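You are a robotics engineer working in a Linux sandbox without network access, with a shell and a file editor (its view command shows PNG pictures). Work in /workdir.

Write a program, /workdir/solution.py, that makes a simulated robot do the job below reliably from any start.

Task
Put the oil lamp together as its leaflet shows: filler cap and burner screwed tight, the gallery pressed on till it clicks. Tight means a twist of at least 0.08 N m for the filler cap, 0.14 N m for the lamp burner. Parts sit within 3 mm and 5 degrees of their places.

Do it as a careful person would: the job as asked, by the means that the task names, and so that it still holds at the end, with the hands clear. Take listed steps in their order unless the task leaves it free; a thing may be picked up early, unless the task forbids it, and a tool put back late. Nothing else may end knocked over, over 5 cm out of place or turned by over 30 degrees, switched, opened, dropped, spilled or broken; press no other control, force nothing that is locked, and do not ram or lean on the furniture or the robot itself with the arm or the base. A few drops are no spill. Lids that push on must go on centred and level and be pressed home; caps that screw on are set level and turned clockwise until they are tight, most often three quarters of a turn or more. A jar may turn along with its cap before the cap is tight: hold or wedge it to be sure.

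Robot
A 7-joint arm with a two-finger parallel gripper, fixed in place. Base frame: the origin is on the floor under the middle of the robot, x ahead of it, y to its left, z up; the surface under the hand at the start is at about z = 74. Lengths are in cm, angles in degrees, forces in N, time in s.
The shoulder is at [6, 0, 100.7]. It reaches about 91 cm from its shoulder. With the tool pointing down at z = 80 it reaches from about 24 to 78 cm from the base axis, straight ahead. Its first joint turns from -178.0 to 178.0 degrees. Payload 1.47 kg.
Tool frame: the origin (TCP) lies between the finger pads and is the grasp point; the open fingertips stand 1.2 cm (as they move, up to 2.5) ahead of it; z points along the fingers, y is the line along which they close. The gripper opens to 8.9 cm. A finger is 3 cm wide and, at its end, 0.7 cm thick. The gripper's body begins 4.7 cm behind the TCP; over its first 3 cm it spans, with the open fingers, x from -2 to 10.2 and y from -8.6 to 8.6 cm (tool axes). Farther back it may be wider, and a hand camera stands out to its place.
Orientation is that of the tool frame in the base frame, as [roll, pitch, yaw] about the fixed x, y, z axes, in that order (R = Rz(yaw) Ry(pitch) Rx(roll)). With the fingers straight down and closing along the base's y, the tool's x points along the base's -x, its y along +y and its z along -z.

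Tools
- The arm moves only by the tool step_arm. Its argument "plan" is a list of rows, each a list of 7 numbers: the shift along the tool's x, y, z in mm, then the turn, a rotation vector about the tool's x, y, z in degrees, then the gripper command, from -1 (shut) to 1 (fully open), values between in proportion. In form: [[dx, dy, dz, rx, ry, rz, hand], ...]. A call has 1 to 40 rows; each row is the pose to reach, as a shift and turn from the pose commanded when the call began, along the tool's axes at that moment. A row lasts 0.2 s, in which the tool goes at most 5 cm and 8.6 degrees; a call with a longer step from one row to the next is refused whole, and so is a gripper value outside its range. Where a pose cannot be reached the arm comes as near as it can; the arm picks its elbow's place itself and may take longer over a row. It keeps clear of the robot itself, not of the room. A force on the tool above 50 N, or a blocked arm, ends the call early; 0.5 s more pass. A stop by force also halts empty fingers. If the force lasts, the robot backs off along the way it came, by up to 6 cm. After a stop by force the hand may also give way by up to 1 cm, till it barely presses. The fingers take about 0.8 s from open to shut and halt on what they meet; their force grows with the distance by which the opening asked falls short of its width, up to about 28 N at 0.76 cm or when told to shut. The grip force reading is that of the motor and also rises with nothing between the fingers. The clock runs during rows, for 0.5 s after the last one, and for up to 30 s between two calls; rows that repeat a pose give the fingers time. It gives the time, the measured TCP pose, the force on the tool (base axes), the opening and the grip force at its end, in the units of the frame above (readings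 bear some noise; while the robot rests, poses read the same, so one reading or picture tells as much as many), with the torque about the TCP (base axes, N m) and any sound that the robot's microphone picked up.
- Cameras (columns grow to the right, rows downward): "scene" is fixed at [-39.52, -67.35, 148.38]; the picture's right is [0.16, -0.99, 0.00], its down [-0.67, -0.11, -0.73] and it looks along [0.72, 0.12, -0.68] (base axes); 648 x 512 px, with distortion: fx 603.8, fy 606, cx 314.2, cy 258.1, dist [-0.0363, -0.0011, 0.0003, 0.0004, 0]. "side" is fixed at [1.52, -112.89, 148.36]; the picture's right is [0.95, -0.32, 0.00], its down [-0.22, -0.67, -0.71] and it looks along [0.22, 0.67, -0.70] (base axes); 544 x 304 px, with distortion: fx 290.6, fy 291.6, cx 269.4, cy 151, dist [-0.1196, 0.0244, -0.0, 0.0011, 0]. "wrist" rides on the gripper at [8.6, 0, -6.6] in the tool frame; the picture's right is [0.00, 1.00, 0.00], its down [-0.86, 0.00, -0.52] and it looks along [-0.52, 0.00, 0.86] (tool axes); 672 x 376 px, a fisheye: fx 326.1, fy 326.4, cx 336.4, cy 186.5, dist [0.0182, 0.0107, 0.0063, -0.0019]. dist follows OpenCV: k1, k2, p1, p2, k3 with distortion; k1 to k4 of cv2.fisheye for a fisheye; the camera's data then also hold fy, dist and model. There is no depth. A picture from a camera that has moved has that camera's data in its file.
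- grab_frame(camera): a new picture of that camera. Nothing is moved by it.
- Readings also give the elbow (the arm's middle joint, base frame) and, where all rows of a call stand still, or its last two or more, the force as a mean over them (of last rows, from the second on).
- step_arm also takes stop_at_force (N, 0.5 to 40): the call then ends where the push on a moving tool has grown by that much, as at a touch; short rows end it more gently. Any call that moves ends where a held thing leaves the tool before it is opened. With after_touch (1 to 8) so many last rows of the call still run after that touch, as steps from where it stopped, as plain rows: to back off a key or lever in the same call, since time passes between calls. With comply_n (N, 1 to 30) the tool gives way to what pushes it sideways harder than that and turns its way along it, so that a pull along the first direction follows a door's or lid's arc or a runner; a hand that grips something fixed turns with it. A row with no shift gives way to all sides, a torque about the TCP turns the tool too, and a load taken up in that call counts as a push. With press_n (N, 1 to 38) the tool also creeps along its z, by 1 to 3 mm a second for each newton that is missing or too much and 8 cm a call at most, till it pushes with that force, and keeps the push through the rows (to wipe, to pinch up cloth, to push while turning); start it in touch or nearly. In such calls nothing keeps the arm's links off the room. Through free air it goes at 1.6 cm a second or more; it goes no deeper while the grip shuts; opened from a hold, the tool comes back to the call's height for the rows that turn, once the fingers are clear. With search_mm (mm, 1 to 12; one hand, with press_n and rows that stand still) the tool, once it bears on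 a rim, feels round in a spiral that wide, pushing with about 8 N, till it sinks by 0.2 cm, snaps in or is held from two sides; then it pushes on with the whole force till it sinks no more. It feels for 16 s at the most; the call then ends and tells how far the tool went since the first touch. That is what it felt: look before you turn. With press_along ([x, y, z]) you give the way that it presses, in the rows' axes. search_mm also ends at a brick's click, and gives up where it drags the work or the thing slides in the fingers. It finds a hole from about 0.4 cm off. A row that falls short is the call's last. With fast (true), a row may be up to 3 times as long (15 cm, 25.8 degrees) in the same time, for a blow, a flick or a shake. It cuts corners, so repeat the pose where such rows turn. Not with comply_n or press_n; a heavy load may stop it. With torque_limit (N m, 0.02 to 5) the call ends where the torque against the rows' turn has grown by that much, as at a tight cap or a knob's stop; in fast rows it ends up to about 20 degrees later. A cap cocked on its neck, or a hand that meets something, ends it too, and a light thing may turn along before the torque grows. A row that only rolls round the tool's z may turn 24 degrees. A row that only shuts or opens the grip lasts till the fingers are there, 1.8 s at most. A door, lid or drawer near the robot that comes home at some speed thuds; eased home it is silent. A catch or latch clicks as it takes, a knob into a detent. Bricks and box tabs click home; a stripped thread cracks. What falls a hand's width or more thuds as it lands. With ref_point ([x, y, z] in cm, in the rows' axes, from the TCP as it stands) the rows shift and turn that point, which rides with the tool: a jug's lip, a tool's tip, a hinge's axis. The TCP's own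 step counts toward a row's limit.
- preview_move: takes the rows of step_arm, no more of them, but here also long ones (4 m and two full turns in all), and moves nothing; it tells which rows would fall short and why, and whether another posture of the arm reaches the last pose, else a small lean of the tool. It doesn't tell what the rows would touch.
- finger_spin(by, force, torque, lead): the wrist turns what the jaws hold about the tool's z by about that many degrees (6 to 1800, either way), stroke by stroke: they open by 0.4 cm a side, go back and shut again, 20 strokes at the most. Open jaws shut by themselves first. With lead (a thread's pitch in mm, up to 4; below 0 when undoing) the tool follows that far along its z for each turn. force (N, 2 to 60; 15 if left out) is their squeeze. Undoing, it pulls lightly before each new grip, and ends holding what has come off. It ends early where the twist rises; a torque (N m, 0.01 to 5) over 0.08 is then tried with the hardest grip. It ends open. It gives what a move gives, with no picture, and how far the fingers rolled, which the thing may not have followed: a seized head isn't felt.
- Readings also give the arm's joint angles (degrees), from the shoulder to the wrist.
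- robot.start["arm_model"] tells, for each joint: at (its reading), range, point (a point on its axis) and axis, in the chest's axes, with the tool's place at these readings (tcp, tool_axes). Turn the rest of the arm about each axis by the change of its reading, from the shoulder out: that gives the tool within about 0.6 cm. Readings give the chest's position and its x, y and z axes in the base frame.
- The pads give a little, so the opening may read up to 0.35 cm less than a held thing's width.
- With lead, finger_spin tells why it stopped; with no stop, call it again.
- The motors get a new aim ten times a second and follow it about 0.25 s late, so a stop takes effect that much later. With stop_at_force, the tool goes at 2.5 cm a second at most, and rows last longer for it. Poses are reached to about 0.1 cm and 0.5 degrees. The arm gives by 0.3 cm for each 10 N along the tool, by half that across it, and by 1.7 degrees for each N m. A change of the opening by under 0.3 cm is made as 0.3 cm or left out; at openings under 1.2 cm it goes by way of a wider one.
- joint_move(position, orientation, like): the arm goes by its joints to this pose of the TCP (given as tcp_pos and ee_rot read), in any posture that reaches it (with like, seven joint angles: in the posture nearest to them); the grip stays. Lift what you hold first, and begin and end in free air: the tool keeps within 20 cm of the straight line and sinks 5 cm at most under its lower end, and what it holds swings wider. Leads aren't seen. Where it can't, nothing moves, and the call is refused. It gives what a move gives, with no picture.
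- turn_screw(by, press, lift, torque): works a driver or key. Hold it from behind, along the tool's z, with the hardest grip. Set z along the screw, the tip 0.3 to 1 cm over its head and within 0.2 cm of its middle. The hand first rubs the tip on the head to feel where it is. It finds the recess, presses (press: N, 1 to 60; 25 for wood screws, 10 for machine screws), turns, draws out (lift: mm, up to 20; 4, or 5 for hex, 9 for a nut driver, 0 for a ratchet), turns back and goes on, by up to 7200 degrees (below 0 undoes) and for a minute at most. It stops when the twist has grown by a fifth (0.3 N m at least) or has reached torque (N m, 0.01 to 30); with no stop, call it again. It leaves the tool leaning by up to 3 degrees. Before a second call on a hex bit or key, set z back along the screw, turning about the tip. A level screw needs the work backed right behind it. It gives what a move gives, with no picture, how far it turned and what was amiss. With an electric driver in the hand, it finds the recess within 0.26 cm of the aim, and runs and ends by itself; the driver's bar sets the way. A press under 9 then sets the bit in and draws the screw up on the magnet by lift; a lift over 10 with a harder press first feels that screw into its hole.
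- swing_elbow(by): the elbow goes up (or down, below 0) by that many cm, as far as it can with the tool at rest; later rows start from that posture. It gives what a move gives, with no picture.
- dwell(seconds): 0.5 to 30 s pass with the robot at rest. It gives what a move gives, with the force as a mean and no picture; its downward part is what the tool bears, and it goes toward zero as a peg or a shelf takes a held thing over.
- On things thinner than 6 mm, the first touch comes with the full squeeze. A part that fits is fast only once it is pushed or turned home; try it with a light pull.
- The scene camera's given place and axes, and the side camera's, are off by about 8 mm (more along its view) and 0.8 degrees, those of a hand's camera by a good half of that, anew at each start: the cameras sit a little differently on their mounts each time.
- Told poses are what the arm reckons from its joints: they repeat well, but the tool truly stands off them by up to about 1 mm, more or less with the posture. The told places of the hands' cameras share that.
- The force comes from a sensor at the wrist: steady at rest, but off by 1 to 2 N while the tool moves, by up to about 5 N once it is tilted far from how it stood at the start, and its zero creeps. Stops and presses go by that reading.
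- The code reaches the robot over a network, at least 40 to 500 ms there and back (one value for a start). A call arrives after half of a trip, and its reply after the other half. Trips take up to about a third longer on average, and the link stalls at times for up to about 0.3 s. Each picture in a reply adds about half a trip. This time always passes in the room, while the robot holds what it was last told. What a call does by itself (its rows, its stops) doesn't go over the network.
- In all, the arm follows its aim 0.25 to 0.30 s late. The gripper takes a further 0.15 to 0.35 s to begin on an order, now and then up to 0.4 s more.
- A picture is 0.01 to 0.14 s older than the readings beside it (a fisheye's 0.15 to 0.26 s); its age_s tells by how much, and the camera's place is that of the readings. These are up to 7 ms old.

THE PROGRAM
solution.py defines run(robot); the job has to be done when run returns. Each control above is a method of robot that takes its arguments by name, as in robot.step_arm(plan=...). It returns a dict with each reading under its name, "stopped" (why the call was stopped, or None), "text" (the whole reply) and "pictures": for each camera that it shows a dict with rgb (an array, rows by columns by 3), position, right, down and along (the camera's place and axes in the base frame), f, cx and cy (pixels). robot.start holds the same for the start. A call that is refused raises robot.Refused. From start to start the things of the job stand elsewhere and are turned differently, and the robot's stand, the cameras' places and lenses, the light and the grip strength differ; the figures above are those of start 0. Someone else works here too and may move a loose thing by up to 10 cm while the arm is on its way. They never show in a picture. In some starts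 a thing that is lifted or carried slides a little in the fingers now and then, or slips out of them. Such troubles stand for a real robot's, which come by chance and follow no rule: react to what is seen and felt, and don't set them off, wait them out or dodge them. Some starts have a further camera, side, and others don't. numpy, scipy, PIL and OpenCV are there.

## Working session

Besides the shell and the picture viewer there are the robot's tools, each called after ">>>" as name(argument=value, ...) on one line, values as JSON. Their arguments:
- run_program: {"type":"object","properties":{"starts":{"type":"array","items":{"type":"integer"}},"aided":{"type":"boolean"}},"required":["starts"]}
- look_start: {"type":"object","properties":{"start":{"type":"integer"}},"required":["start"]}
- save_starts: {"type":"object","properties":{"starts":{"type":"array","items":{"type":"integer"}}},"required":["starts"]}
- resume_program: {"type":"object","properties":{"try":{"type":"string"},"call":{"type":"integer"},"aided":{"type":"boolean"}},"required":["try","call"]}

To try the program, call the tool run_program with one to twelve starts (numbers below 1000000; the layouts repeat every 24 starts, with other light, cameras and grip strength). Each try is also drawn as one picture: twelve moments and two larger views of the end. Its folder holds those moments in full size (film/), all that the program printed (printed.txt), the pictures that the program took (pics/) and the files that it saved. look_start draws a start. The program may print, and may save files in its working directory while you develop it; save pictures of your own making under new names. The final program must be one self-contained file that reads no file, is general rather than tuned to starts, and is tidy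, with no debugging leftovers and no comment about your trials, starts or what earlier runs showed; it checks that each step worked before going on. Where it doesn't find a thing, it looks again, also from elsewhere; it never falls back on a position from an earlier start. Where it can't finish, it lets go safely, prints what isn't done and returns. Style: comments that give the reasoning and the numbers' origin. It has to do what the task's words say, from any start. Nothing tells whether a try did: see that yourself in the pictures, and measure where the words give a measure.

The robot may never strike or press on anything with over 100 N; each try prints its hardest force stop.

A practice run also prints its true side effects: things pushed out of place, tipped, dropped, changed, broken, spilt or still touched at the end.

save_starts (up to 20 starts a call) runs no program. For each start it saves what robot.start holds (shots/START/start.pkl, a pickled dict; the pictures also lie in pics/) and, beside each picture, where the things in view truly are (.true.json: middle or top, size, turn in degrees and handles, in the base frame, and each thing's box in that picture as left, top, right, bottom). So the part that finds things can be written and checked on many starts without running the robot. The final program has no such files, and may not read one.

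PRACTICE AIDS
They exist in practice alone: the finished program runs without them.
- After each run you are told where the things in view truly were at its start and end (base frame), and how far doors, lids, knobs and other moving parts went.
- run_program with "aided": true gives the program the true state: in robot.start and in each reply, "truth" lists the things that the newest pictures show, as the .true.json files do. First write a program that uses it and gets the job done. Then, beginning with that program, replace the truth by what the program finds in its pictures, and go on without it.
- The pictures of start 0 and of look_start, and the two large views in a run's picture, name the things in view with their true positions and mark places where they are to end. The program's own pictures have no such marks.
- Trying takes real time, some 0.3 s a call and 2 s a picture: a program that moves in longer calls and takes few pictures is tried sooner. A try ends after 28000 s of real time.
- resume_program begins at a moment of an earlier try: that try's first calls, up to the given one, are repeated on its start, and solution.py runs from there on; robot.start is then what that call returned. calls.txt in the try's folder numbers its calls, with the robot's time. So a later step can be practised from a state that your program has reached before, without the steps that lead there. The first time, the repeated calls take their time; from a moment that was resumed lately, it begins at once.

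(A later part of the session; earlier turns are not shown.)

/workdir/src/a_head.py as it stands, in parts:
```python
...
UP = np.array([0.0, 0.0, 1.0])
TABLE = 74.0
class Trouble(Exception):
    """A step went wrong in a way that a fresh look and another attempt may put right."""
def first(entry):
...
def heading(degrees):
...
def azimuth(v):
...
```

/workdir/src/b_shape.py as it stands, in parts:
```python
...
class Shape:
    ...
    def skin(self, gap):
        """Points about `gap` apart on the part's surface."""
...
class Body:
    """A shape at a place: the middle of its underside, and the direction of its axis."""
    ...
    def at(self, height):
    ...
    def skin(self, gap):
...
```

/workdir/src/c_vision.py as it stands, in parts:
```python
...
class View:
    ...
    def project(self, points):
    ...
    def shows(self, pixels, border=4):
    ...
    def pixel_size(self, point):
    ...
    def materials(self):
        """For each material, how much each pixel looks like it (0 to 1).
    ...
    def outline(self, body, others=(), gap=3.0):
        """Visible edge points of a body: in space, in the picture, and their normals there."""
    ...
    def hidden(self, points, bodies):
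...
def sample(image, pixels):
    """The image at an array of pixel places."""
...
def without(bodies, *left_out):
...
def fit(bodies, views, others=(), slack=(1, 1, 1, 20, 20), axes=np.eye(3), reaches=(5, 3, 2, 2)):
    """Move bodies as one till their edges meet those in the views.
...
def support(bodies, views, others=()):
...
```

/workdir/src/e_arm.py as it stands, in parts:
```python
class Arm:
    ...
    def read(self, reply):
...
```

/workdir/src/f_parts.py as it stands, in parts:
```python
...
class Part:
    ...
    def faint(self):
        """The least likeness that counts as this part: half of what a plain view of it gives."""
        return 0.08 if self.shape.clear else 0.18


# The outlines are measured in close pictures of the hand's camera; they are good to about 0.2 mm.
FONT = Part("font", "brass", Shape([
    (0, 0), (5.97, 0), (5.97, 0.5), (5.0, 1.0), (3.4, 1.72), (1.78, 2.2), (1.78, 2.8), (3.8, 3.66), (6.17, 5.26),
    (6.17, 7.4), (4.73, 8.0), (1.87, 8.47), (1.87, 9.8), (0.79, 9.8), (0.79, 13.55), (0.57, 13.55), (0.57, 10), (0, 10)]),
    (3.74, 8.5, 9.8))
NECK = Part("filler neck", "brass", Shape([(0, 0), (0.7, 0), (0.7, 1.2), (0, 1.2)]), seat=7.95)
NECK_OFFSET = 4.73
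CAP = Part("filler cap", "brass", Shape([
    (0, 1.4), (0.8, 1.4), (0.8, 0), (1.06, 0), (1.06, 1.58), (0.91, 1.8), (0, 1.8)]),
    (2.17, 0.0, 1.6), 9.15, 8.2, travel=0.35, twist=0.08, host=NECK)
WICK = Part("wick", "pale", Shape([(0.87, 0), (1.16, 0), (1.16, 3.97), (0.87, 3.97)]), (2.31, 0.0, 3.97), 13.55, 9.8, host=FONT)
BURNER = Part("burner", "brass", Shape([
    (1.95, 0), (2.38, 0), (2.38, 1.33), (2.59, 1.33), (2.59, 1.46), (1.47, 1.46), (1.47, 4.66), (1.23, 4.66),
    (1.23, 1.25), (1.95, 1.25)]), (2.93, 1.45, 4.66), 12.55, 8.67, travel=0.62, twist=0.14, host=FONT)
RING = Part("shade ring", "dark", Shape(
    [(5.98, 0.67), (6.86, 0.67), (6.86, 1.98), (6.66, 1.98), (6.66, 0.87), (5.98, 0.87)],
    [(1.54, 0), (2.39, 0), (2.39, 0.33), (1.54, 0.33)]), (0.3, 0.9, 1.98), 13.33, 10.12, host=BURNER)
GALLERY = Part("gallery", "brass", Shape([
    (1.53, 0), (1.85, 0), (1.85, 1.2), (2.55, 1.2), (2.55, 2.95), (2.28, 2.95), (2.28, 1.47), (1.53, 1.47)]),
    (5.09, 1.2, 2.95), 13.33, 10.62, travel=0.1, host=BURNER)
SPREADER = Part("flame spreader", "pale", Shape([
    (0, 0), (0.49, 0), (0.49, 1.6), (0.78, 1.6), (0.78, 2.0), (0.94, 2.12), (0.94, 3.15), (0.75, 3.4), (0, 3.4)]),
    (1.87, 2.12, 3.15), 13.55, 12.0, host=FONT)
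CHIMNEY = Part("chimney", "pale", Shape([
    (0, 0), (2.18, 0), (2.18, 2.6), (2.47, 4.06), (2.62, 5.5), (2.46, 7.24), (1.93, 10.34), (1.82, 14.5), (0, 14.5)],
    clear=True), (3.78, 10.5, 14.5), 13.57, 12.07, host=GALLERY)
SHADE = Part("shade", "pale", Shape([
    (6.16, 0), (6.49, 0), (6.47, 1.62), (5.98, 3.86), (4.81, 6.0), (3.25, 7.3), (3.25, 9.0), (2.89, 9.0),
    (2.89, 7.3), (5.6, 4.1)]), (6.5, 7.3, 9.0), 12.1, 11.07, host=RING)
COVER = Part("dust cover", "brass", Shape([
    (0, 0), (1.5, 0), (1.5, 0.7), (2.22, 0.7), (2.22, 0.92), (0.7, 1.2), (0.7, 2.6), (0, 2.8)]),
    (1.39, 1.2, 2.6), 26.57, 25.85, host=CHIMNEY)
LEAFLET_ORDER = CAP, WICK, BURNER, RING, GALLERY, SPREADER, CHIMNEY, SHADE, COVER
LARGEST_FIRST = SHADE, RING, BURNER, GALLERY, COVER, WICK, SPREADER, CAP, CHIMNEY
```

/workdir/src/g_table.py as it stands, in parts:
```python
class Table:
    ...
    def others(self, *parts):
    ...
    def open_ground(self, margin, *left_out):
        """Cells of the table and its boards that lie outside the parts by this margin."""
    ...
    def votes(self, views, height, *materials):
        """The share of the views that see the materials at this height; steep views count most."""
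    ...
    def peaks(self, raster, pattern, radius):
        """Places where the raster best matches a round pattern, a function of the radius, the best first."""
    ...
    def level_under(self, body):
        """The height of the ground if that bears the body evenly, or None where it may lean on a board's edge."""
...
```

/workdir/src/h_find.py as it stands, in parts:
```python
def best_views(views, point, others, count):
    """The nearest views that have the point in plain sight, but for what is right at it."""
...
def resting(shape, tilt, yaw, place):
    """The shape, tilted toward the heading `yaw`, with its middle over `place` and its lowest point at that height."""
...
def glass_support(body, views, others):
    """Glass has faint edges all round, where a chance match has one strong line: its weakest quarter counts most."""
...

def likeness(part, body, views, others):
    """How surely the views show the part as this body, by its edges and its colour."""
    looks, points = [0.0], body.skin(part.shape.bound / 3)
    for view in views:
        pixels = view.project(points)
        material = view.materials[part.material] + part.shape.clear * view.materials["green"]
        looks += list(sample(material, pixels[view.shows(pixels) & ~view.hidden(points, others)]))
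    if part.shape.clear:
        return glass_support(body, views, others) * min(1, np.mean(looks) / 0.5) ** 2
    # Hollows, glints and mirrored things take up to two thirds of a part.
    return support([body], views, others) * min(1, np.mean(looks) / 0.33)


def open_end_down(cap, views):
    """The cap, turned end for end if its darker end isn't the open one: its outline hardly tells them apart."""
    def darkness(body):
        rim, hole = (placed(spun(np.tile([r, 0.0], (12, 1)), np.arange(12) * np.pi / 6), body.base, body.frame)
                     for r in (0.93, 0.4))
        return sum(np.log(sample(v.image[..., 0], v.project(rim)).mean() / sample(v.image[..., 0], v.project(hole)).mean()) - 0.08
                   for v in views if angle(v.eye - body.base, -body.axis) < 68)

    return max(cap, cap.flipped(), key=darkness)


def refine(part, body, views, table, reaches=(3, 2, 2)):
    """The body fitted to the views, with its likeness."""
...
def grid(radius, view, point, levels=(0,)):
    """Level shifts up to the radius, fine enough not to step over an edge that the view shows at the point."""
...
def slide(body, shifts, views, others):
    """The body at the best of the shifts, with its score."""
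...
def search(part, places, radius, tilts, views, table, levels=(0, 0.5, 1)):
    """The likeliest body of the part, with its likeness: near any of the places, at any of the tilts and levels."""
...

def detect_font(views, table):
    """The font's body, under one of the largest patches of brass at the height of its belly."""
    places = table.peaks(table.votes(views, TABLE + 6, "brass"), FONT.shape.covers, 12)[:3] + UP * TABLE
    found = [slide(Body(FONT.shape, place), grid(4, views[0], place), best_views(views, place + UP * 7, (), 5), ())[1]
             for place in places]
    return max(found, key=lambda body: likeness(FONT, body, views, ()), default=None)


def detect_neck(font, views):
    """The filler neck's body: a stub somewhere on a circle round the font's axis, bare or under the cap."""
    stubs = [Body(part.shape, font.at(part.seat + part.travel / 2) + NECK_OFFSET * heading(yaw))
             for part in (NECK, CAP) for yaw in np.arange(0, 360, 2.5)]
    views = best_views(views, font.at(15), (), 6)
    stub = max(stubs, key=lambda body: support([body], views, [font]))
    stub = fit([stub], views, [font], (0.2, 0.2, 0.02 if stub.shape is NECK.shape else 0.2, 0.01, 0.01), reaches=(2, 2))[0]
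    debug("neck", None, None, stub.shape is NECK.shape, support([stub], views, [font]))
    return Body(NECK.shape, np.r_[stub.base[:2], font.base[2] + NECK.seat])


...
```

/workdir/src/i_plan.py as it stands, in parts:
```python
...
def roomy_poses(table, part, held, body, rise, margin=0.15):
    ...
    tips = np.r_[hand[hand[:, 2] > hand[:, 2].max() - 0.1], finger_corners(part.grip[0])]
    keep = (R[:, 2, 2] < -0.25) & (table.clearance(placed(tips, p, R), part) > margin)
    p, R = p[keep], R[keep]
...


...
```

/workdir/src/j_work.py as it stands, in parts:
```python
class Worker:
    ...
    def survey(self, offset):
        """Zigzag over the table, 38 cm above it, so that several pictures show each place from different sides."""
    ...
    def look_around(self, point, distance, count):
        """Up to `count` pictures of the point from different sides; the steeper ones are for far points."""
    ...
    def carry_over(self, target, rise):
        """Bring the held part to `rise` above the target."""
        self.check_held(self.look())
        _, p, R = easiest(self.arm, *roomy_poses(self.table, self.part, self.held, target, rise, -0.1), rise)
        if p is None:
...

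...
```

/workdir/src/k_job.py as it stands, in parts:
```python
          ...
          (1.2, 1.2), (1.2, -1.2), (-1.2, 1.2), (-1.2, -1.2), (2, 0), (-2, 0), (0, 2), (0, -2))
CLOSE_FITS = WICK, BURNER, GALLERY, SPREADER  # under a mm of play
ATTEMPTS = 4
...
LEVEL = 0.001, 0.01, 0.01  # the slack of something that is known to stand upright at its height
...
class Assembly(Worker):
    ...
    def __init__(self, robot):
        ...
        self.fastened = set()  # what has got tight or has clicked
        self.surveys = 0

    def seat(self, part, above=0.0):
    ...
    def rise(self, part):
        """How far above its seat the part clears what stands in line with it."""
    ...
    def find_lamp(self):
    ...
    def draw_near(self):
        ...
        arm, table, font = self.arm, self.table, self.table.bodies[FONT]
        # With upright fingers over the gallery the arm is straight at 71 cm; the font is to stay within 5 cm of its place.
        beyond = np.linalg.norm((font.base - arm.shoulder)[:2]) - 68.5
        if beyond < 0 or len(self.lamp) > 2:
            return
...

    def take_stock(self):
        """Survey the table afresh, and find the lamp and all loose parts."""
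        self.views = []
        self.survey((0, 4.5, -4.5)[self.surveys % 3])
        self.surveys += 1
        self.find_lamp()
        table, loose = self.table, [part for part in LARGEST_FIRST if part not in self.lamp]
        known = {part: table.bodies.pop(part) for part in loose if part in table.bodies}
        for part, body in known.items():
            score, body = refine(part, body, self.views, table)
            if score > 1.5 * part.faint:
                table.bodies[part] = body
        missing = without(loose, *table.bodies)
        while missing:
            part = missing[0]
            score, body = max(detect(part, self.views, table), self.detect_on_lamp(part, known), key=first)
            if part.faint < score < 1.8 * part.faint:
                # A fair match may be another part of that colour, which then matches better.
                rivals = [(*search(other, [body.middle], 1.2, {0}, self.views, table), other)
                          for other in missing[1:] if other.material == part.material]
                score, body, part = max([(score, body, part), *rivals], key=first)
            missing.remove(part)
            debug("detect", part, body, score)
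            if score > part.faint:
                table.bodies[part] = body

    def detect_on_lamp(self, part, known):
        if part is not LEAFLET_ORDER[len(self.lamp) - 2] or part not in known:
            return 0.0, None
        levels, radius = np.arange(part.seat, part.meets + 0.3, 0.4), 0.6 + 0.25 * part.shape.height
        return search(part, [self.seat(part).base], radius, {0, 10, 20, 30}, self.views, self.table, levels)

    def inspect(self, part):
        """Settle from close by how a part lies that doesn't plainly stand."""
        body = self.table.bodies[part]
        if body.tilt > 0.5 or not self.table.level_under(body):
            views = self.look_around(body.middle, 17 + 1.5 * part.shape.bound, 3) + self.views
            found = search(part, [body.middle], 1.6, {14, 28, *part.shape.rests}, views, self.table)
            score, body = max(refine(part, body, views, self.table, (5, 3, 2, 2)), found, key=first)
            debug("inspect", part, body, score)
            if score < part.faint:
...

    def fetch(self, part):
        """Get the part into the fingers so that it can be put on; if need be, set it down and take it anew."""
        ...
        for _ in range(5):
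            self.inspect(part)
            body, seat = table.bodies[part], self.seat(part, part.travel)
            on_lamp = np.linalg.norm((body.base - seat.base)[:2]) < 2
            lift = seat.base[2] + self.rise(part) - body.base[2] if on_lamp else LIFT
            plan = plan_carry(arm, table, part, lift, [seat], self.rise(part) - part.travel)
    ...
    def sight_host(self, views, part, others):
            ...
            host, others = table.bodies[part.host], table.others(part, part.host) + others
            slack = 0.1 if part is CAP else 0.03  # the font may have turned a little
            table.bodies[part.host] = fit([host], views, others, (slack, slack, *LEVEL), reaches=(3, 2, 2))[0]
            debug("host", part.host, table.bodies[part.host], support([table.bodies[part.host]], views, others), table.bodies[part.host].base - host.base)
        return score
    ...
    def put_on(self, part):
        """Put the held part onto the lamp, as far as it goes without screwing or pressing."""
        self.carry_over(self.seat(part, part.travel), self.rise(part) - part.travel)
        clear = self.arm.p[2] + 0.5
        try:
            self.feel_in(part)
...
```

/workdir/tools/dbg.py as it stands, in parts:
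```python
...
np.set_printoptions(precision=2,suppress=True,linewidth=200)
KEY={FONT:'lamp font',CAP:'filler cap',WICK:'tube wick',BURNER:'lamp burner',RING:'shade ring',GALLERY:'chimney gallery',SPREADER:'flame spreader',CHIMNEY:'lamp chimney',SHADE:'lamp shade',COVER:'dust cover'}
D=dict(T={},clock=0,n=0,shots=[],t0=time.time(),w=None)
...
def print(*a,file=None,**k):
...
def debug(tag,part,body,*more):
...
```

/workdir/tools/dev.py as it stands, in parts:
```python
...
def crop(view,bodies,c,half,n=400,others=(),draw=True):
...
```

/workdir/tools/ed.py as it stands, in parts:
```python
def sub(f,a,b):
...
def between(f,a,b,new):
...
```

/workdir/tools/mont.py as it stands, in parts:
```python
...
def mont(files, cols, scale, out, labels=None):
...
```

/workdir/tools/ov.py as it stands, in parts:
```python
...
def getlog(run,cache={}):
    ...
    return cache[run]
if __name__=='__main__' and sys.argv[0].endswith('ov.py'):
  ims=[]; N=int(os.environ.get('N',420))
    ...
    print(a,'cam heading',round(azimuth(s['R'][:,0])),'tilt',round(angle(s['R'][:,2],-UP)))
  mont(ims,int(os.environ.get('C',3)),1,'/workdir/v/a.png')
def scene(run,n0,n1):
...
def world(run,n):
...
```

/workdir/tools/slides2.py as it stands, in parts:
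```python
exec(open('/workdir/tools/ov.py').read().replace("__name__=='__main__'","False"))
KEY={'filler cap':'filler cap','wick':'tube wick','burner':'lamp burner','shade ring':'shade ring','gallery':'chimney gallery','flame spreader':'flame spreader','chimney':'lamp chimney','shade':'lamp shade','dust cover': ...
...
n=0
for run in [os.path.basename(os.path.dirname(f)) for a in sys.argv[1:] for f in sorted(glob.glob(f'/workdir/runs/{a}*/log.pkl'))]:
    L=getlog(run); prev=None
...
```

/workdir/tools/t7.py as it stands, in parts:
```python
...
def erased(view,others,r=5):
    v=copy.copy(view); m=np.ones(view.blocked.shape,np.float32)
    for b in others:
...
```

```bash
cd /workdir; export OMP_NUM_THREADS=1 OPENBLAS_NUM_THREADS=1; cat > /tmp/a.py <<'E'
exec(open('/workdir/tools/ov.py').read().replace("__name__=='__main__'","False"))
print({p.name:p.shape.rests for p in LEAFLET_ORDER}); ims=[]
for run,a,z in ('032_start62',290,331),('032_start66',395,436):
    w,s=world(run,z); L,S,V,C,T=scene(run,a,z); t=w.table; t.bodies.pop(SPREADER,None)
    c=np.array(T['flame spreader']['centre']); print(c,T['flame spreader']['tilt'],t.read(t.heights,c))
    part=SPREADER;shape, ground = part.shape, t.open_ground(0, part)
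    high, low = (t.votes(V, TABLE + height, part.material) * ground for height in (1 + 0.7 * shape.height, 0.5 + min(shape.radius, shape.height / 2)))
    print(np.linalg.norm((t.peaks(np.maximum(high, low), shape.covers, shape.radius + 1.6)-c)[:8,:2],axis=1), np.linalg.norm((t.peaks(low, lambda radii: radii < 0.8 * shape.bound, 1.5 * shape.bound + 1)-c)[:8,:2],axis=1))
    sc,b=search(part,[c],1.2,{14,28,*shape.rests},V,t); bv=best_views(V,c,t.others(part),6); print(sc,b.middle,b.tilt,support([b],bv))
    for v in bv[:4]: ims.append(crop(v,[b],c,3.5,n=250))
mont(ims,4,1,'/workdir/v/a.png')
E
python3 /tmp/a.py
```

```text
{'filler cap': {0, 90, 180}, 'wick': {0, 90, 180}, 'burner': {0, 81, 180, 109}, 'shade ring': {0, 9, 90, 180}, 'gallery': {0, 90, 180, 60}, 'flame spreader': {0, 90, 180, 78}, 'chimney': {0, 180, 85, 95}, 'shade': {0, 118, 180, 102}, 'dust cover': {0, 164, 132, 44}}
[61.7  7.1 75.9] 90 75.0
[ 0.379 34.628 19.797 40.984 19.595 47.497 23.309 21.528] [ 0.379 50.415 79.679 48.612 42.392 56.117 82.192 87.629]
0.07710319830472671 [61.57   7.963 76.7  ] 0.0001145998329103289 0.07710319830472671
[ 59.4 -38.3  75.8] 77 75.0
[ 0.164 21.06  30.405 18.142 37.222 14.254 15.14  50.647] [ 0.602 55.213 45.677 51.344 45.146 81.206 65.395 55.168]
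0.2500347120669483 [ 59.456 -38.25   75.833] 78.38094441668746 0.2500347120669483
```

View /workdir/v/a.png

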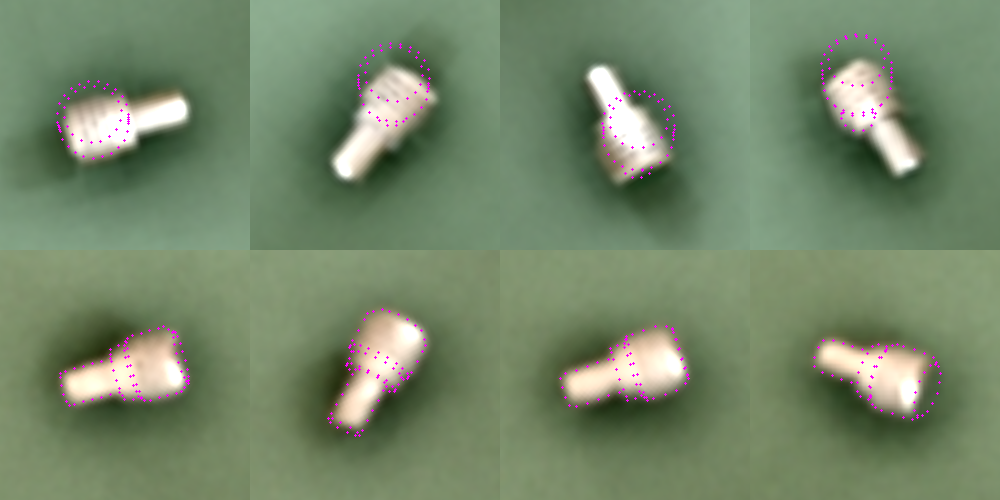

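```bash
cd /workdir; export OMP_NUM_THREADS=1 OPENBLAS_NUM_THREADS=1; cat > /tmp/a.py <<'E'
exec(open('/workdir/tools/ov.py').read().replace("__name__=='__main__'","False"))
for run,a,z in ('032_start62',290,331),('032_start66',395,436):
    w,s=world(run,z); L,S,V,C,T=scene(run,a,z); t=w.table; t.bodies.pop(SPREADER,None)
    c=np.array(T['flame spreader']['centre']); part=SPREADER; shape=part.shape; others=t.others(part); found=[]
    place=np.r_[c[:2]+.3,TABLE]; seen_by=best_views(V,place+UP*2,others,4); shifts=grid(1.18,seen_by[-1],place,(0,.5,1)); print(len(shifts),[round(v.pixel_size(c),3) for v in seen_by])
    for tilt in {14,28,*shape.rests}:
        for yaw in np.linspace(0, 360, int(np.sin(np.radians(tilt)) * (16 + 3 * shape.bound)) + 1, endpoint=False):
            found.append(slide(resting(shape, tilt, yaw, place), shifts, seen_by, others))
    for sc,b in sorted(found,key=first,reverse=True)[:14]:
        r=refine(part,b,V,t); print(round(sc,3),round(b.tilt),round(azimuth(b.axis)),b.middle-c,'->',round(r[0],2),round(r[1].tilt),round(azimuth(r[1].axis)))
E
python3 /tmp/a.py
```

```text
243 [np.float64(0.109), np.float64(0.111), np.float64(0.114), np.float64(0.118)]
0.231 28 -98 [ 0.005  1.185 -0.169] -> 0.05 0 83
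0.226 14 -120 [ 0.005  0.89  -0.132] -> 0.07 0 62
0.21 28 -65 [-0.29   1.185 -0.169] -> 0.05 0 -72
0.208 14 -60 [-0.29   0.89  -0.132] -> 0.08 0 -80
0.193 28 -164 [ 0.595  0.89  -0.169] -> -0.0 0 20
0.192 14 120 [ 0.005  0.595 -0.132] -> 0.03 0 -52
0.187 0 0 [-0.29   0.595 -0.2  ] -> 0.11 0 125
0.184 28 98 [ 0.005  0.3   -0.169] -> 0.02 0 100
0.18 180 0 [0.005 0.89  0.3  ] -> 0.18 180 -134
0.178 28 -131 [ 0.3    1.185 -0.169] -> 0.04 0 56
0.175 28 65 [-0.29   0.3   -0.169] -> 0.04 0 -108
0.17 28 131 [ 0.3    0.3   -0.169] -> 0.01 0 -49
0.165 28 33 [-0.29   0.595 -0.169] -> 0.1 0 -145
0.165 28 164 [ 0.595  0.595 -0.169] -> -0.01 0 162
243 [np.float64(0.111), np.float64(0.123), np.float64(0.126), np.float64(0.129)]
0.255 28 -164 [ 0.3   -0.585 -0.069] -> -0.03 0 15
0.243 14 120 [ 0.005 -0.88  -0.032] -> 0.02 0 148
0.24 28 164 [ 0.3   -0.88  -0.069] -> -0.01 0 -11
0.232 28 -98 [ 0.005 -0.29  -0.069] -> 0.0 0 78
0.228 78 -82 [0.005 0.005 0.033] -> 0.25 78 -84
0.225 28 -131 [ 0.005 -0.29  -0.069] -> -0.0 0 -134
0.224 14 180 [ 0.005 -0.585 -0.032] -> -0.01 0 10
0.223 14 -120 [ 0.005 -0.585 -0.032] -> 0.01 0 -139
0.222 28 131 [ 0.3   -0.88  -0.069] -> 0.01 0 -38
0.204 14 60 [-0.29  -0.88  -0.032] -> 0.05 0 109
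0.189 0 0 [-0.29  -0.585 -0.1  ] -> 0.04 0 -174
0.178 28 33 [-0.29  -0.88  -0.069] -> 0.07 0 32
0.177 28 98 [-0.29  -0.88   0.431] -> 0.06 0 115
0.177 90 -82 [0.005 0.005 0.14 ] -> 0.19 90 -82
```

```bash
cd /workdir; export OMP_NUM_THREADS=1 OPENBLAS_NUM_THREADS=1; cat > /tmp/a.py <<'E'
exec(open('/workdir/tools/ov.py').read().replace("__name__=='__main__'","False"))
ims=[]
for run,a,z in ('032_start62',290,331),:
    w,s=world(run,z); L,S,V,C,T=scene(run,a,z); t=w.table; t.bodies.pop(SPREADER,None); print(L['mount'])
    c=np.array(T['flame spreader']['centre']); part=SPREADER; shape=part.shape; others=t.others(part); found=[]
    place=np.r_[c[:2]+.3,TABLE]; seen_by=best_views(V,place+UP*2,others,4); shifts=grid(1.18,seen_by[-1],place,(0,.5,1))
    for tilt in {78,90}:
        for yaw in np.linspace(0, 360, int(np.sin(np.radians(tilt)) * (16 + 3 * shape.bound)) + 1, endpoint=False):
            found.append(slide(resting(shape, tilt, yaw, place), shifts, seen_by, others))
    for sc,b in sorted(found,key=first,reverse=True)[:5]:
        r=refine(part,b,V,t); print(round(sc,3),round(b.tilt),round(azimuth(b.axis)),b.middle-c,'->',round(r[0],2),round(r[1].tilt),round(azimuth(r[1].axis)),r[1].middle-c,[round(support([r[1]],[v]),2) for v in seen_by])
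        if not ims: 
            for v in seen_by: ims.append(crop(v,[r[1]],c,3.5,n=250))
            for v in seen_by:
                v=__import__('copy').copy(v); v.image=np.dstack([np.linalg.norm(v.lines,axis=2)*400]*3); ims.append(crop(v,[r[1]],c,3.5,n=250))
mont(ims,4,1,'/workdir/v/a.png')
E
python3 /tmp/a.py
```

```text
[ 0.019 -0.164  1.158  0.    -0.004  0.001]
0.149 78 180 [ 0.89   0.595 -0.067] -> 0.15 90 180 [0.919 0.706 0.041] [np.float64(0.21), np.float64(0.11), np.float64(0.08), np.float64(0.12)]
0.142 90 98 [0.005 0.005 0.04 ] -> 0.18 90 98 [ 0.122 -0.024  0.039] [np.float64(0.2), np.float64(0.13), np.float64(0.16), np.float64(0.13)]
0.14 90 -164 [0.89  1.185 0.04 ] -> 0.15 90 -166 [0.895 1.054 0.04 ] [np.float64(0.19), np.float64(0.12), np.float64(0.06), np.float64(0.15)]
0.138 78 -164 [ 0.89   0.89  -0.067] -> 0.15 90 -165 [0.916 0.949 0.041] [np.float64(0.21), np.float64(0.12), np.float64(0.09), np.float64(0.09)]
0.138 90 180 [0.89 0.89 0.04] -> 0.15 90 -179 [0.907 0.767 0.041] [np.float64(0.2), np.float64(0.12), np.float64(0.07), np.float64(0.14)]
```

View /workdir/v/a.png

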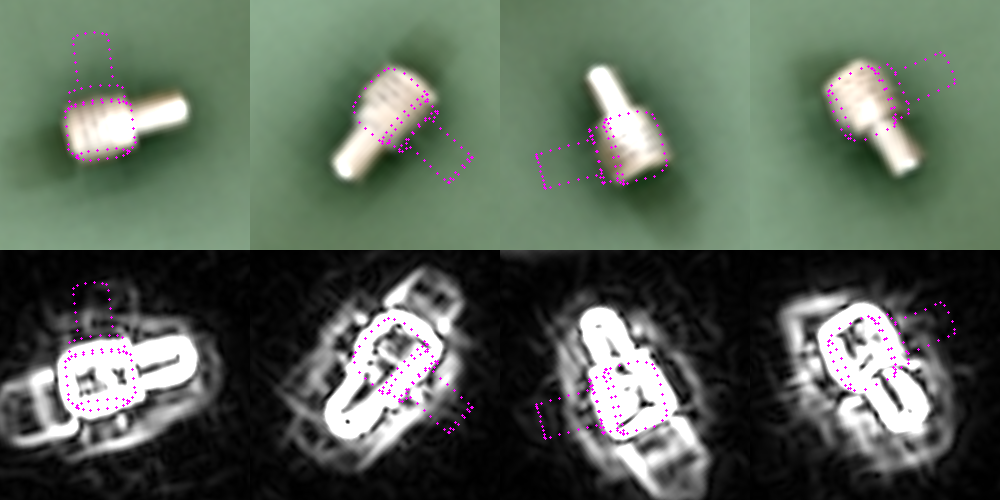

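```bash
cd /workdir; cat > /tmp/e5.py <<'E'
import sys; sys.path.insert(0,'/workdir/tools')
from ed import *
between('h_find.py','def likeness','def open_end_down','''def colour_share(part, body, views, others):
    """How much of the body has the part's colour in the views; glass may also show the green of a board."""
    looks, points = [0.0], body.skin(part.shape.bound / 3)
    for view in views:
        pixels = view.project(points)
        shown = pixels[view.shows(pixels) & ~view.hidden(points, others)]
        looks += list(sample(view.materials[part.material], shown) + part.shape.clear * sample(view.materials["green"], shown))
    return np.mean(looks)


def likeness(part, body, views, others):
    """How surely the views show the part as this body, by its edges and its colour."""
    share = colour_share(part, body, views, others)
    if part.shape.clear:
        return glass_support(body, views, others) * min(1, share / 0.5) ** 2
    # Hollows, glints and mirrored things take up to two thirds of a part.
    return support([body], views, others) * min(1, share / 0.33)


''')
between('h_find.py','''                found.append(slide(resting(shape, tilt, yaw, place)''','def detect_font','''                score, body = slide(resting(shape, tilt, yaw, place), shifts, seen_by, others)
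                found.append((score, score * colour_share(part, body, seen_by, ()) ** 2, body))
    # Edges alone favour squat outlines, so the best by edges and colour together are tried as well.
    starts = [entry[2] for k in (0, 1) for entry in sorted(found, key=lambda entry: -entry[k])[:6]]
    return max((refine(part, body, views, table) for body in dict.fromkeys(starts)), key=first, default=(0.0, None))


def colour_places(part, views, table):
    """Where on the open ground the part's colour suggests that it stands, and where that it lies, the likeliest first."""
    shape, ground = part.shape, table.open_ground(0, part)
    high, low = (table.votes(views, TABLE + height, part.material) * ground
                 for height in (1 + 0.7 * shape.height, 0.5 + min(shape.radius, shape.height / 2)))
    return (table.peaks(np.maximum(high, low), shape.covers, shape.radius + 1.6),
            table.peaks(low, lambda radii: radii < 0.8 * shape.bound, 1.5 * shape.bound + 1))


def detect(part, views, table):
    """The likeliest body of the part on the open ground, with its likeness. Its colour tells where to try its outline."""
    shape, (standing, lying) = part.shape, colour_places(part, views, table)
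    radius = 0.6 + 0.3 * shape.bound
    # Glass takes on the colour of what is behind it, so for it the ground is gone over tile by tile.
    tiles = table.points[::15, ::15][table.open_ground(0, part)[::15, ::15]]
    best = search(part, *((tiles, 3.0) if shape.clear else (standing[:12], radius)), {0}, views, table, (0, 1))
    if best[0] < 1.8 * part.faint or shape.bound < 3:
        best = max(best, search(part, [*standing[:3], *lying[:6]], radius, part.tilts, views, table), key=first)
    return best


''')
sub('f_parts.py','''        return 0.08 if self.shape.clear else 0.18
''','''        return 0.08 if self.shape.clear else 0.18

    @property
    def tilts(self):
        """The tilts to look for: those at which it rests, and two for leaning on something."""
        return {14, 28, *self.shape.rests}
''')
between('k_job.py','    def take_stock','    def fetch','''    def take_stock(self):
        """Survey the table afresh, and find the lamp and all loose parts."""
        self.views = []
        self.survey((0, 4.5, -4.5)[self.surveys % 3])
        self.surveys += 1
        self.find_lamp()
        table, loose = self.table, [part for part in LARGEST_FIRST if part not in self.lamp]
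        known = {part: table.bodies.pop(part) for part in loose if part in table.bodies}
        for part, body in known.items():
            score, body = refine(part, body, self.views, table)
            if score > 1.5 * part.faint:
                table.bodies[part] = body
        missing, doubtful = without(loose, *table.bodies), []
        while missing:
            part, score, body = self.identify(missing)
            debug("detect", part, body, score)
            missing.remove(part)
            if score > part.faint:
                table.bodies[part] = body
            if score < 1.3 * part.faint:
                doubtful.append(part)
        # The tall ones first, so that they are known when the hand comes down for the low ones.
        for part in sorted(doubtful, key=lambda part: -part.shape.height):
            places = colour_places(part, self.views, table)[1][:3] + UP * (TABLE + 2)
            self.seek(part, [table.bodies[part].middle, *places] if part in table.bodies else places)

    def identify(self, missing):
        """Look for the first of the missing parts; returns the part found, its likeness and its body."""
        part = missing[0]
        score, body = detect(part, self.views, self.table)
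        if part is self.offered:
            levels, radius = np.arange(part.seat, part.meets + 0.3, 0.4), 0.6 + 0.25 * part.shape.height
            on_lamp = search(part, [self.seat(part).base], radius, {0, 10, 20, 30}, self.views, self.table, levels)
            score, body = max((score, body), on_lamp, key=first)
        # A fair match may be another part of that colour, which then matches better.
        rivals = [(other, *search(other, [body.middle], 1.2, {0}, self.views, self.table)) for other in missing[1:]
                  if other.material == part.material and part.faint < score < 1.8 * part.faint]
        return max([(part, score, body), *rivals], key=lambda found: found[1])

    def seek(self, part, places):
        """Look at the places from close by, one after another, till the part is found at one."""
        table = self.table
        for place in places:
            self.look_around(place, 17 + 1.5 * part.shape.bound, 3)
            found = [refine(part, table.bodies.pop(part), self.views, table, (5, 3, 2, 2))] if part in table.bodies else []
            score, body = max(*found, search(part, [place], 1.6, part.tilts, self.views, table), (0.0, None), key=first)
            debug("inspect", part, body, score)
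            if score > part.faint:
                table.bodies[part] = body
                return

''')
sub('k_job.py','''            self.inspect(part)
            body, seat = table.bodies[part], self.seat(part, part.travel)
            on_lamp = np.linalg.norm((body.base - seat.base)[:2]) < 2
''','''            if table.bodies[part].tilt > 0.5 or not table.level_under(table.bodies[part]):
                self.seek(part, [table.bodies[part].middle])
                if part not in table.bodies:
                    raise Trouble("it is no longer where it was seen")
            body, seat = table.bodies[part], self.seat(part, part.travel)
            on_lamp = np.linalg.norm((body.base - seat.base)[:2]) < 2
''')
sub('k_job.py','''        self.surveys = 0
''','''        self.offered = None  # the part that was last brought over the lamp, and so may be on it
        self.surveys = 0
''')
sub('k_job.py','''        self.carry_over(self.seat(part, part.travel), self.rise(part) - part.travel)
        clear =''','''        self.carry_over(self.seat(part, part.travel), self.rise(part) - part.travel)
        self.offered = part
        clear =''')
sub('k_job.py','CLOSE_FITS = WICK,','CLOSE_FITS = CAP, WICK,')
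sub('j_work.py','target, rise, -0.1), rise)','target, rise, -0.35), rise)')
sub('i_plan.py','keep = (R[:, 2, 2] < -0.25) &','keep = (R[:, 2, 2] < -0.2 - margin / 3) &')
sub('k_job.py','''            slack = 0.1 if part is CAP else 0.03  # the font may have turned a little
            table.bodies[part.host] = fit([host], views, others, (slack, slack, *LEVEL), reaches=(3, 2, 2))[0]
''','''            found = fit([host], views, others, (0.04, 0.04, *LEVEL), reaches=(3, 2, 2))[0]
            table.bodies[part.host] = neck_toward(table.bodies[FONT], found.base) if part is CAP else found
''')
sub('h_find.py','''    return Body(NECK.shape, np.r_[stub.base[:2], font.base[2] + NECK.seat])
''','''    return neck_toward(font, stub.base)
''')
sub('h_find.py','''def detect_neck''','''def neck_toward(font, point):
    return Body(NECK.shape, font.at(NECK.seat) + NECK_OFFSET * heading(azimuth(point - font.base)))


def detect_neck''')
sub('k_job.py','''        # With upright fingers over the gallery the arm is straight at 71 cm; the font is to stay within 5 cm of its place.
        beyond = np.linalg.norm((font.base - arm.shoulder)[:2]) - 68.5
''','''        # With upright fingers over the lamp the arm is straight at 71 cm. The font is to stay within 5 cm of its place.
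        beyond = max(np.linalg.norm((table.bodies[part].base - arm.shoulder)[:2]) - reach for part, reach in ((FONT, 68.5), (NECK, 69.5)))
''')
E
python3 /tmp/e5.py; python3 tools/build.py tools/dbg.py; cat > tools/det2.py <<'E'
# redo the detection of every logged survey with all loose parts unknown
exec(open('/workdir/tools/ov.py').read().replace("__name__=='__main__'","False"))
KEY={CAP:'filler cap',WICK:'tube wick',BURNER:'lamp burner',RING:'shade ring',GALLERY:'chimney gallery',SPREADER:'flame spreader',CHIMNEY:'lamp chimney',SHADE:'lamp shade',COVER:'dust cover'}
np.set_printoptions(precision=2)
for run in [os.path.basename(os.path.dirname(f)) for a in sys.argv[1:] for f in sorted(glob.glob(f'/workdir/runs/{a}*/log.pkl'))]:
    L=getlog(run); S=L['shots']; idx=[i for i,s in enumerate(S) if any(m[0]=='detect' for m in s['marks'])][:2]
    for i in idx:
        j=max(0,i-(12 if i<14 else 11)); w,s=world(run,S[i]['n']); _,_,V,_,T=scene(run,S[j]['n'],S[i]['n']); t=w.table; w.views=V
        if FONT not in t.bodies or NECK not in t.bodies:
            w2,_=world(run,S[i+1]['n']); t.bodies={k:w2.table.bodies[k] for k in (FONT,NECK)}
        f=t.bodies[FONT]; loose=[p for p in LARGEST_FIRST if KEY[p] in T and np.linalg.norm(T[KEY[p]]['centre'][:2]-f.base[:2])>6]
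        for p in loose: t.bodies.pop(p,None)
        out=[]; t0=time.time()
        while loose:
            p,sc,b=w.identify(loose); loose.remove(p); tr=T[KEY[p]]
            if sc>p.faint: t.bodies[p]=b
            e=np.linalg.norm(b.middle-tr['centre']) if b else 99; dt=abs(b.tilt-tr['tilt']) if b else 0
            if p is WICK: dt=min(dt,abs(180-b.tilt-tr['tilt']))
            if e>0.4 or dt>14 or sc<1.3*p.faint: out.append(f"{p.name.split()[-1]} {sc:.2f} e{e:.1f} {b.tilt:.0f}/{tr['tilt']}")
        print(run,S[i]['n'],round(time.time()-t0),*out,sep=' | ',flush=True)
E
export OMP_NUM_THREADS=1 OPENBLAS_NUM_THREADS=1; (python3 tools/det2.py 032 027_start1 027_start2 > /tmp/d1.txt 2>&1 &  python3 tools/det2.py 031 027_start0 > /tmp/d2.txt 2>&1; wait); cat /tmp/d1.txt /tmp/d2.txt
```

```text
032_start56 | 46 | 30
032_start60 | 46 | 29
032_start60 | 161 | 26
032_start61 | 47 | 36 | spreader 0.46 e11.0 10/0 | chimney 0.23 e0.5 0/0
032_start62 | 46 | 27
032_start62 | 331 | 14 | spreader 0.19 e1.0 180/90
032_start63 | 46 | 27 | cap 0.35 e0.4 15/0
032_start66 | 46 | 45 | spreader 0.38 e0.6 24/0
032_start66 | 436 | 15 | spreader 0.06 e17.1 9/77
027_start17 | 44 | 32
027_start18 | 46 | 42
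027_start18 | 157 | 36 | spreader 0.37 e0.4 15/0
027_start22 | 47 | 38
031_start50 | 46 | 38
031_start50 | 316 | 22 | gallery 0.23 e0.2 31/39
031_start53 | 47 | 45
031_start53 | 270 | 28
031_start54 | 47 | 52
031_start54 | 188 | 54
031_start57 | 46 | 36 | spreader 0.39 e0.6 34/74
031_start59 | 46 | 41
031_start66 | 45 | 35 | spreader 0.38 e0.7 28/0
031_start66 | 263 | 25 | spreader 0.38 e0.6 26/0
027_start0 | 44 | 36
027_start0 | 677 | 6
```

```bash
cd /workdir; grep -H -E "(detect|inspect) (spreader|chimney|cap)" runs/032_start6[136]/log.txt runs/031_start57/log.txt | sed -E 's/ +/ /g' | cut -c6-110; export OMP_NUM_THREADS=1 OPENBLAS_NUM_THREADS=1; cat > /tmp/a.py <<'E'
exec(open('/workdir/tools/ov.py').read().replace("__name__=='__main__'","False"))
ims=[]
for run,a,z in ('032_start61',0,47),('032_start66',0,46),('032_start66',395,436):
    w,s=world(run,z+12 if a==0 else z); L,S,V,C,T=scene(run,a,z); t=w.table; t.bodies.pop(SPREADER,None); c=T['flame spreader']['centre']
    sc,b=detect(SPREADER,V,t); print(sc,b.middle,b.tilt,c,t.level_under(b),t.read(t.heights,b.middle),t.read(t.heights,np.array(c)))
    for v in best_views(V,b.middle,t.others(),6)[:2]: ims.append(crop(v,[b],b.middle,4.5,n=250))
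    for v in best_views(V,np.array(c),t.others(),6)[:2]: ims.append(crop(v,[b],np.array(c),4.5,n=250))
mont(ims,4,1,'/workdir/v/a.png')
E
python3 /tmp/a.py
```

```text
032_start61/log.txt: 47 65s detect spreader e[0.13 0.12 0. ] tilt 0/0 0.40
032_start61/log.txt: 47 65s detect cap e[0.15 0.2 0. ] tilt 0/0 0.48
032_start61/log.txt: 47 65s detect chimney e[-0.04 -0.21 -0.48] tilt 0/0 0.23
032_start61/log.txt:308 546s inspect chimney e[ 0.01 0.03 -0. ] tilt 1/0 0.21
032_start63/log.txt: 46 56s detect spreader e[-0.07 -0.06 -0. ] tilt 0/0 0.32
032_start63/log.txt: 46 56s detect cap e[ 0.14 0.1 -0.29] tilt 15/0 0.35
032_start63/log.txt: 46 56s detect chimney e[-0.02 -0.04 0.05] tilt 0/0 0.23
032_start63/log.txt: 63 109s inspect cap e[ 0.13 0.02 -0.03] tilt 0/0 0.37
032_start66/log.txt: 46 50s detect spreader e[ 0.58 -0.18 0.07] tilt 24/0 0.37
032_start66/log.txt: 46 50s detect cap e[ 0.07 -0.08 -0. ] tilt 180/180 0.33
032_start66/log.txt: 46 50s detect chimney e[0.05 0.03 0.05] tilt 0/0 0.19
032_start66/log.txt:114 166s inspect cap e[ 0.01 -0.05 0. ] tilt 180/180 0.33
032_start66/log.txt:145 229s inspect cap e[ 0.04 -0.02 -0.04] tilt 90/90 0.37
032_start66/log.txt:388 611s inspect spreader e[ 0.09 -0.44 0.06] tilt 20/0 0.34
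032_start66/log.txt:436 690s detect spreader e[-17.25 -17.83 11.86] tilt 15/77 0.29
032_start66/log.txt:454 717s inspect spreader e[-17.19 -17.98 11.68] tilt 16/77 0.19
032_start66/log.txt:506 788s detect spreader e[-17.21 -18.5 11.85] tilt 30/77 0.30
032_start66/log.txt:524 815s inspect spreader e[-17.15 -18.49 11.74] tilt 30/77 0.22
032_start66/log.txt:594 908s inspect spreader e[-17.11 -18.55 11.56] tilt 28/77 0.24
031_start57/log.txt: 46 60s detect spreader e[-0.12 -0.42 -0.36] tilt 34/74 0.37
031_start57/log.txt: 46 60s detect cap e[ 0.06 -0.09 0.13] tilt 14/0 0.41
031_start57/log.txt: 46 60s detect chimney e[ 0.03 -0.12 0.05] tilt 0/0 0.25
031_start57/log.txt: 64 113s inspect cap e[ 0.1 -0.05 -0.05] tilt 3/0 0.33
031_start57/log.txt:301 498s inspect spreader e[ 0.1 0.12 -0.03] tilt 71/70 0.31
0.4568456320408427 [ 57.894 -22.69   77.056] 9.78437638532967 [49.5, -29.8, 76.7] None 75.0 75.0
0.37624257816342405 [ 60.69  -48.249  76.779] 24.39451773198568 [60.1, -48.1, 76.7] None 75.0 75.0
0.05978718022959424 [ 76.385 -40.112  75.819] 9.483317219492937 [59.4, -38.3, 75.8] None 76.8125 75.0
```

View /workdir/v/a.png

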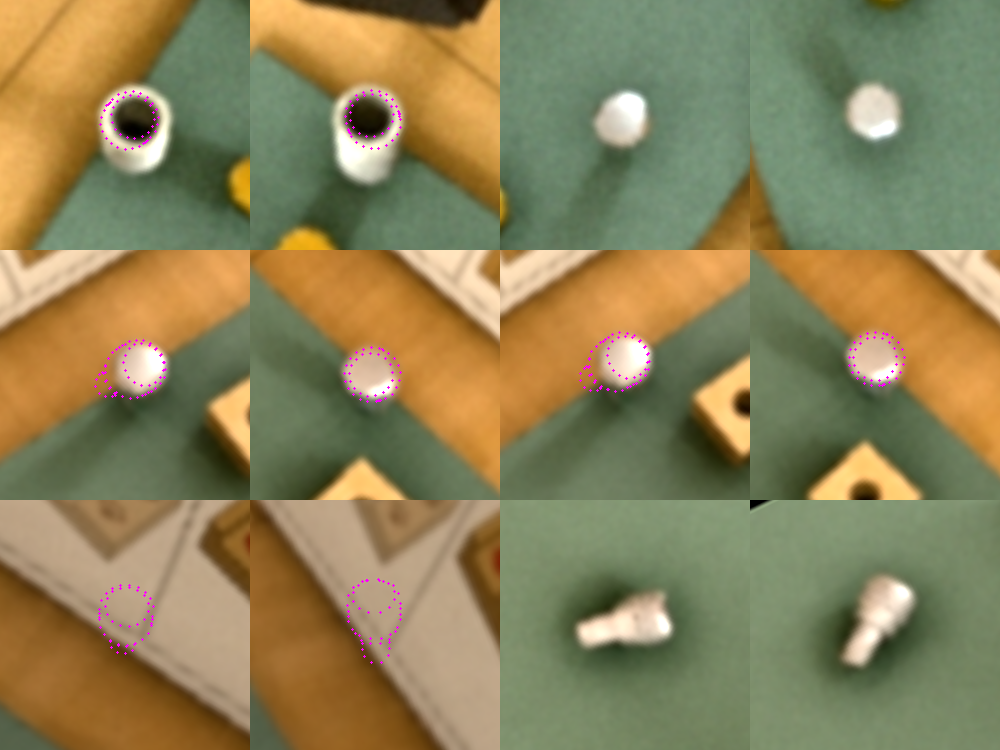

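```bash
cd /workdir; export OMP_NUM_THREADS=1 OPENBLAS_NUM_THREADS=1; cat > /tmp/a.py <<'E'
exec(open('/workdir/tools/ov.py').read().replace("__name__=='__main__'","False"))
for run,a,z in ('032_start62',290,331),('032_start66',395,436):
    w,s=world(run,z); L,S,V,C,T=scene(run,a,z); t=w.table; t.bodies.pop(SPREADER,None)
    c=np.array(T['flame spreader']['centre']); part=SPREADER; shape=part.shape; others=t.others(part); found=[]
    st,ly=colour_places(part,V,t)
    for place in [*st[:3],*ly[:6]]:
      place=np.r_[place[:2],TABLE]; seen_by=best_views(V,place+UP*2,others,4); shifts=grid(1.18,seen_by[-1],place,(0,.5,1))
      for tilt in part.tilts:
        for yaw in np.linspace(0, 360, int(np.sin(np.radians(tilt)) * (16 + 3 * shape.bound)) + 1, endpoint=False):
            sc,b=slide(resting(shape, tilt, yaw, place), shifts, seen_by, others); found.append((sc,colour_share(part,b,seen_by,()),b))
    for sc,cs,b in sorted(found,key=lambda e:-e[0]*e[1]**2)[:12]:
        r=refine(part,b,V,t); print(round(sc,3),round(cs,2),round(b.tilt),round(azimuth(b.axis)),b.middle-c,'->',round(r[0],2),round(r[1].tilt),round(azimuth(r[1].axis)))
    print([(round(sc,2),round(cs,2),round(b.tilt),round(azimuth(b.axis))) for sc,cs,b in found if np.linalg.norm(b.middle-c)<.35 and 60<b.tilt<100])
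E
python3 /tmp/a.py | sed 's/np.float64//g; s/np.float32//g'
```

```text
0.203 0.86 0 0 [-0.011  0.674 -0.2  ] -> 0.06 0 155
0.203 0.86 0 0 [-0.011  0.674 -0.2  ] -> 0.06 0 155
0.196 0.86 180 0 [-0.011  0.674  0.3  ] -> 0.19 180 132
0.196 0.86 180 0 [-0.011  0.674  0.3  ] -> 0.19 180 132
0.218 0.81 14 -120 [-0.011  0.969 -0.132] -> 0.06 0 65
0.218 0.81 14 -120 [-0.011  0.969 -0.132] -> 0.06 0 65
0.183 0.84 14 120 [-0.011  0.379 -0.132] -> 0.02 0 -50
0.183 0.84 14 120 [-0.011  0.379 -0.132] -> 0.02 0 -50
0.216 0.73 28 -98 [-0.011  1.264 -0.169] -> 0.04 0 84
0.216 0.73 28 -98 [-0.011  1.264 -0.169] -> 0.04 0 84
0.181 0.78 28 131 [ 0.284  0.379 -0.169] -> 0.01 0 -49
0.181 0.78 28 131 [ 0.284  0.379 -0.169] -> 0.01 0 -49
[((0.12), (0.75), 78, 98), ((0.12), (0.7), 90, 98), ((0.09), (0.61), 90, -65), ((0.12), (0.75), 78, 98), ((0.12), (0.7), 90, 98), ((0.09), (0.61), 90, -65)]Traceback (most recent call last):
  File "/tmp/a.py", line 7, in <module>
    place=np.r_[place[:2],TABLE]; seen_by=best_views(V,place+UP*2,others,4); shifts=grid(1.18,seen_by[-1],place,(0,.5,1))
                                                                                              ~~~~~~~^^^^
IndexError: list index out of range
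```

```bash
cd /workdir; export OMP_NUM_THREADS=1 OPENBLAS_NUM_THREADS=1; cat > /tmp/a.py <<'E'
exec(open('/workdir/tools/ov.py').read().replace("__name__=='__main__'","False"))
ims=[]
for run,a,z,tilt,yaw in ('032_start62',290,331,90,98),('032_start66',395,436,78,-83):
    w,s=world(run,z); L,S,V,C,T=scene(run,a,z); t=w.table; t.bodies.pop(SPREADER,None)
    c=np.array(T['flame spreader']['centre']); part=SPREADER
    sc,b=refine(part,resting(part.shape,tilt,yaw,np.r_[c[:2],75]),V,t); bv=best_views(V,c,t.others(),6); print(sc,b.middle-c,b.tilt,azimuth(b.axis),[round(support([b],[v]),2) for v in bv],colour_share(part,b,bv,()))
    for v in bv[:4]: ims.append(crop(v,[b],c,3,n=250))
    if run[-1]=='6':
      for v in bv[:4]:
        v.image=np.dstack([v.materials['pale']*255]*3); ims.append(crop(v,[b],c,3,n=250))
mont(ims,4,1,'/workdir/v/a.png')
E
python3 /tmp/a.py | sed 's/np.float64//g; s/np.float32//g'
```

```text
0.18506588300766558 [ 0.119 -0.02   0.039] 89.949262129703 97.89852743384961 [(0.2), (0.13), (0.16), (0.13), (0.15), (0.13)] 0.7877423845520605
0.25015419925468196 [0.056 0.05  0.033] 78.35966591215282 -83.77956599775449 [(0.24), (0.15), (0.2), (0.19), (0.22), (0.19)] 0.8595616214527505
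```

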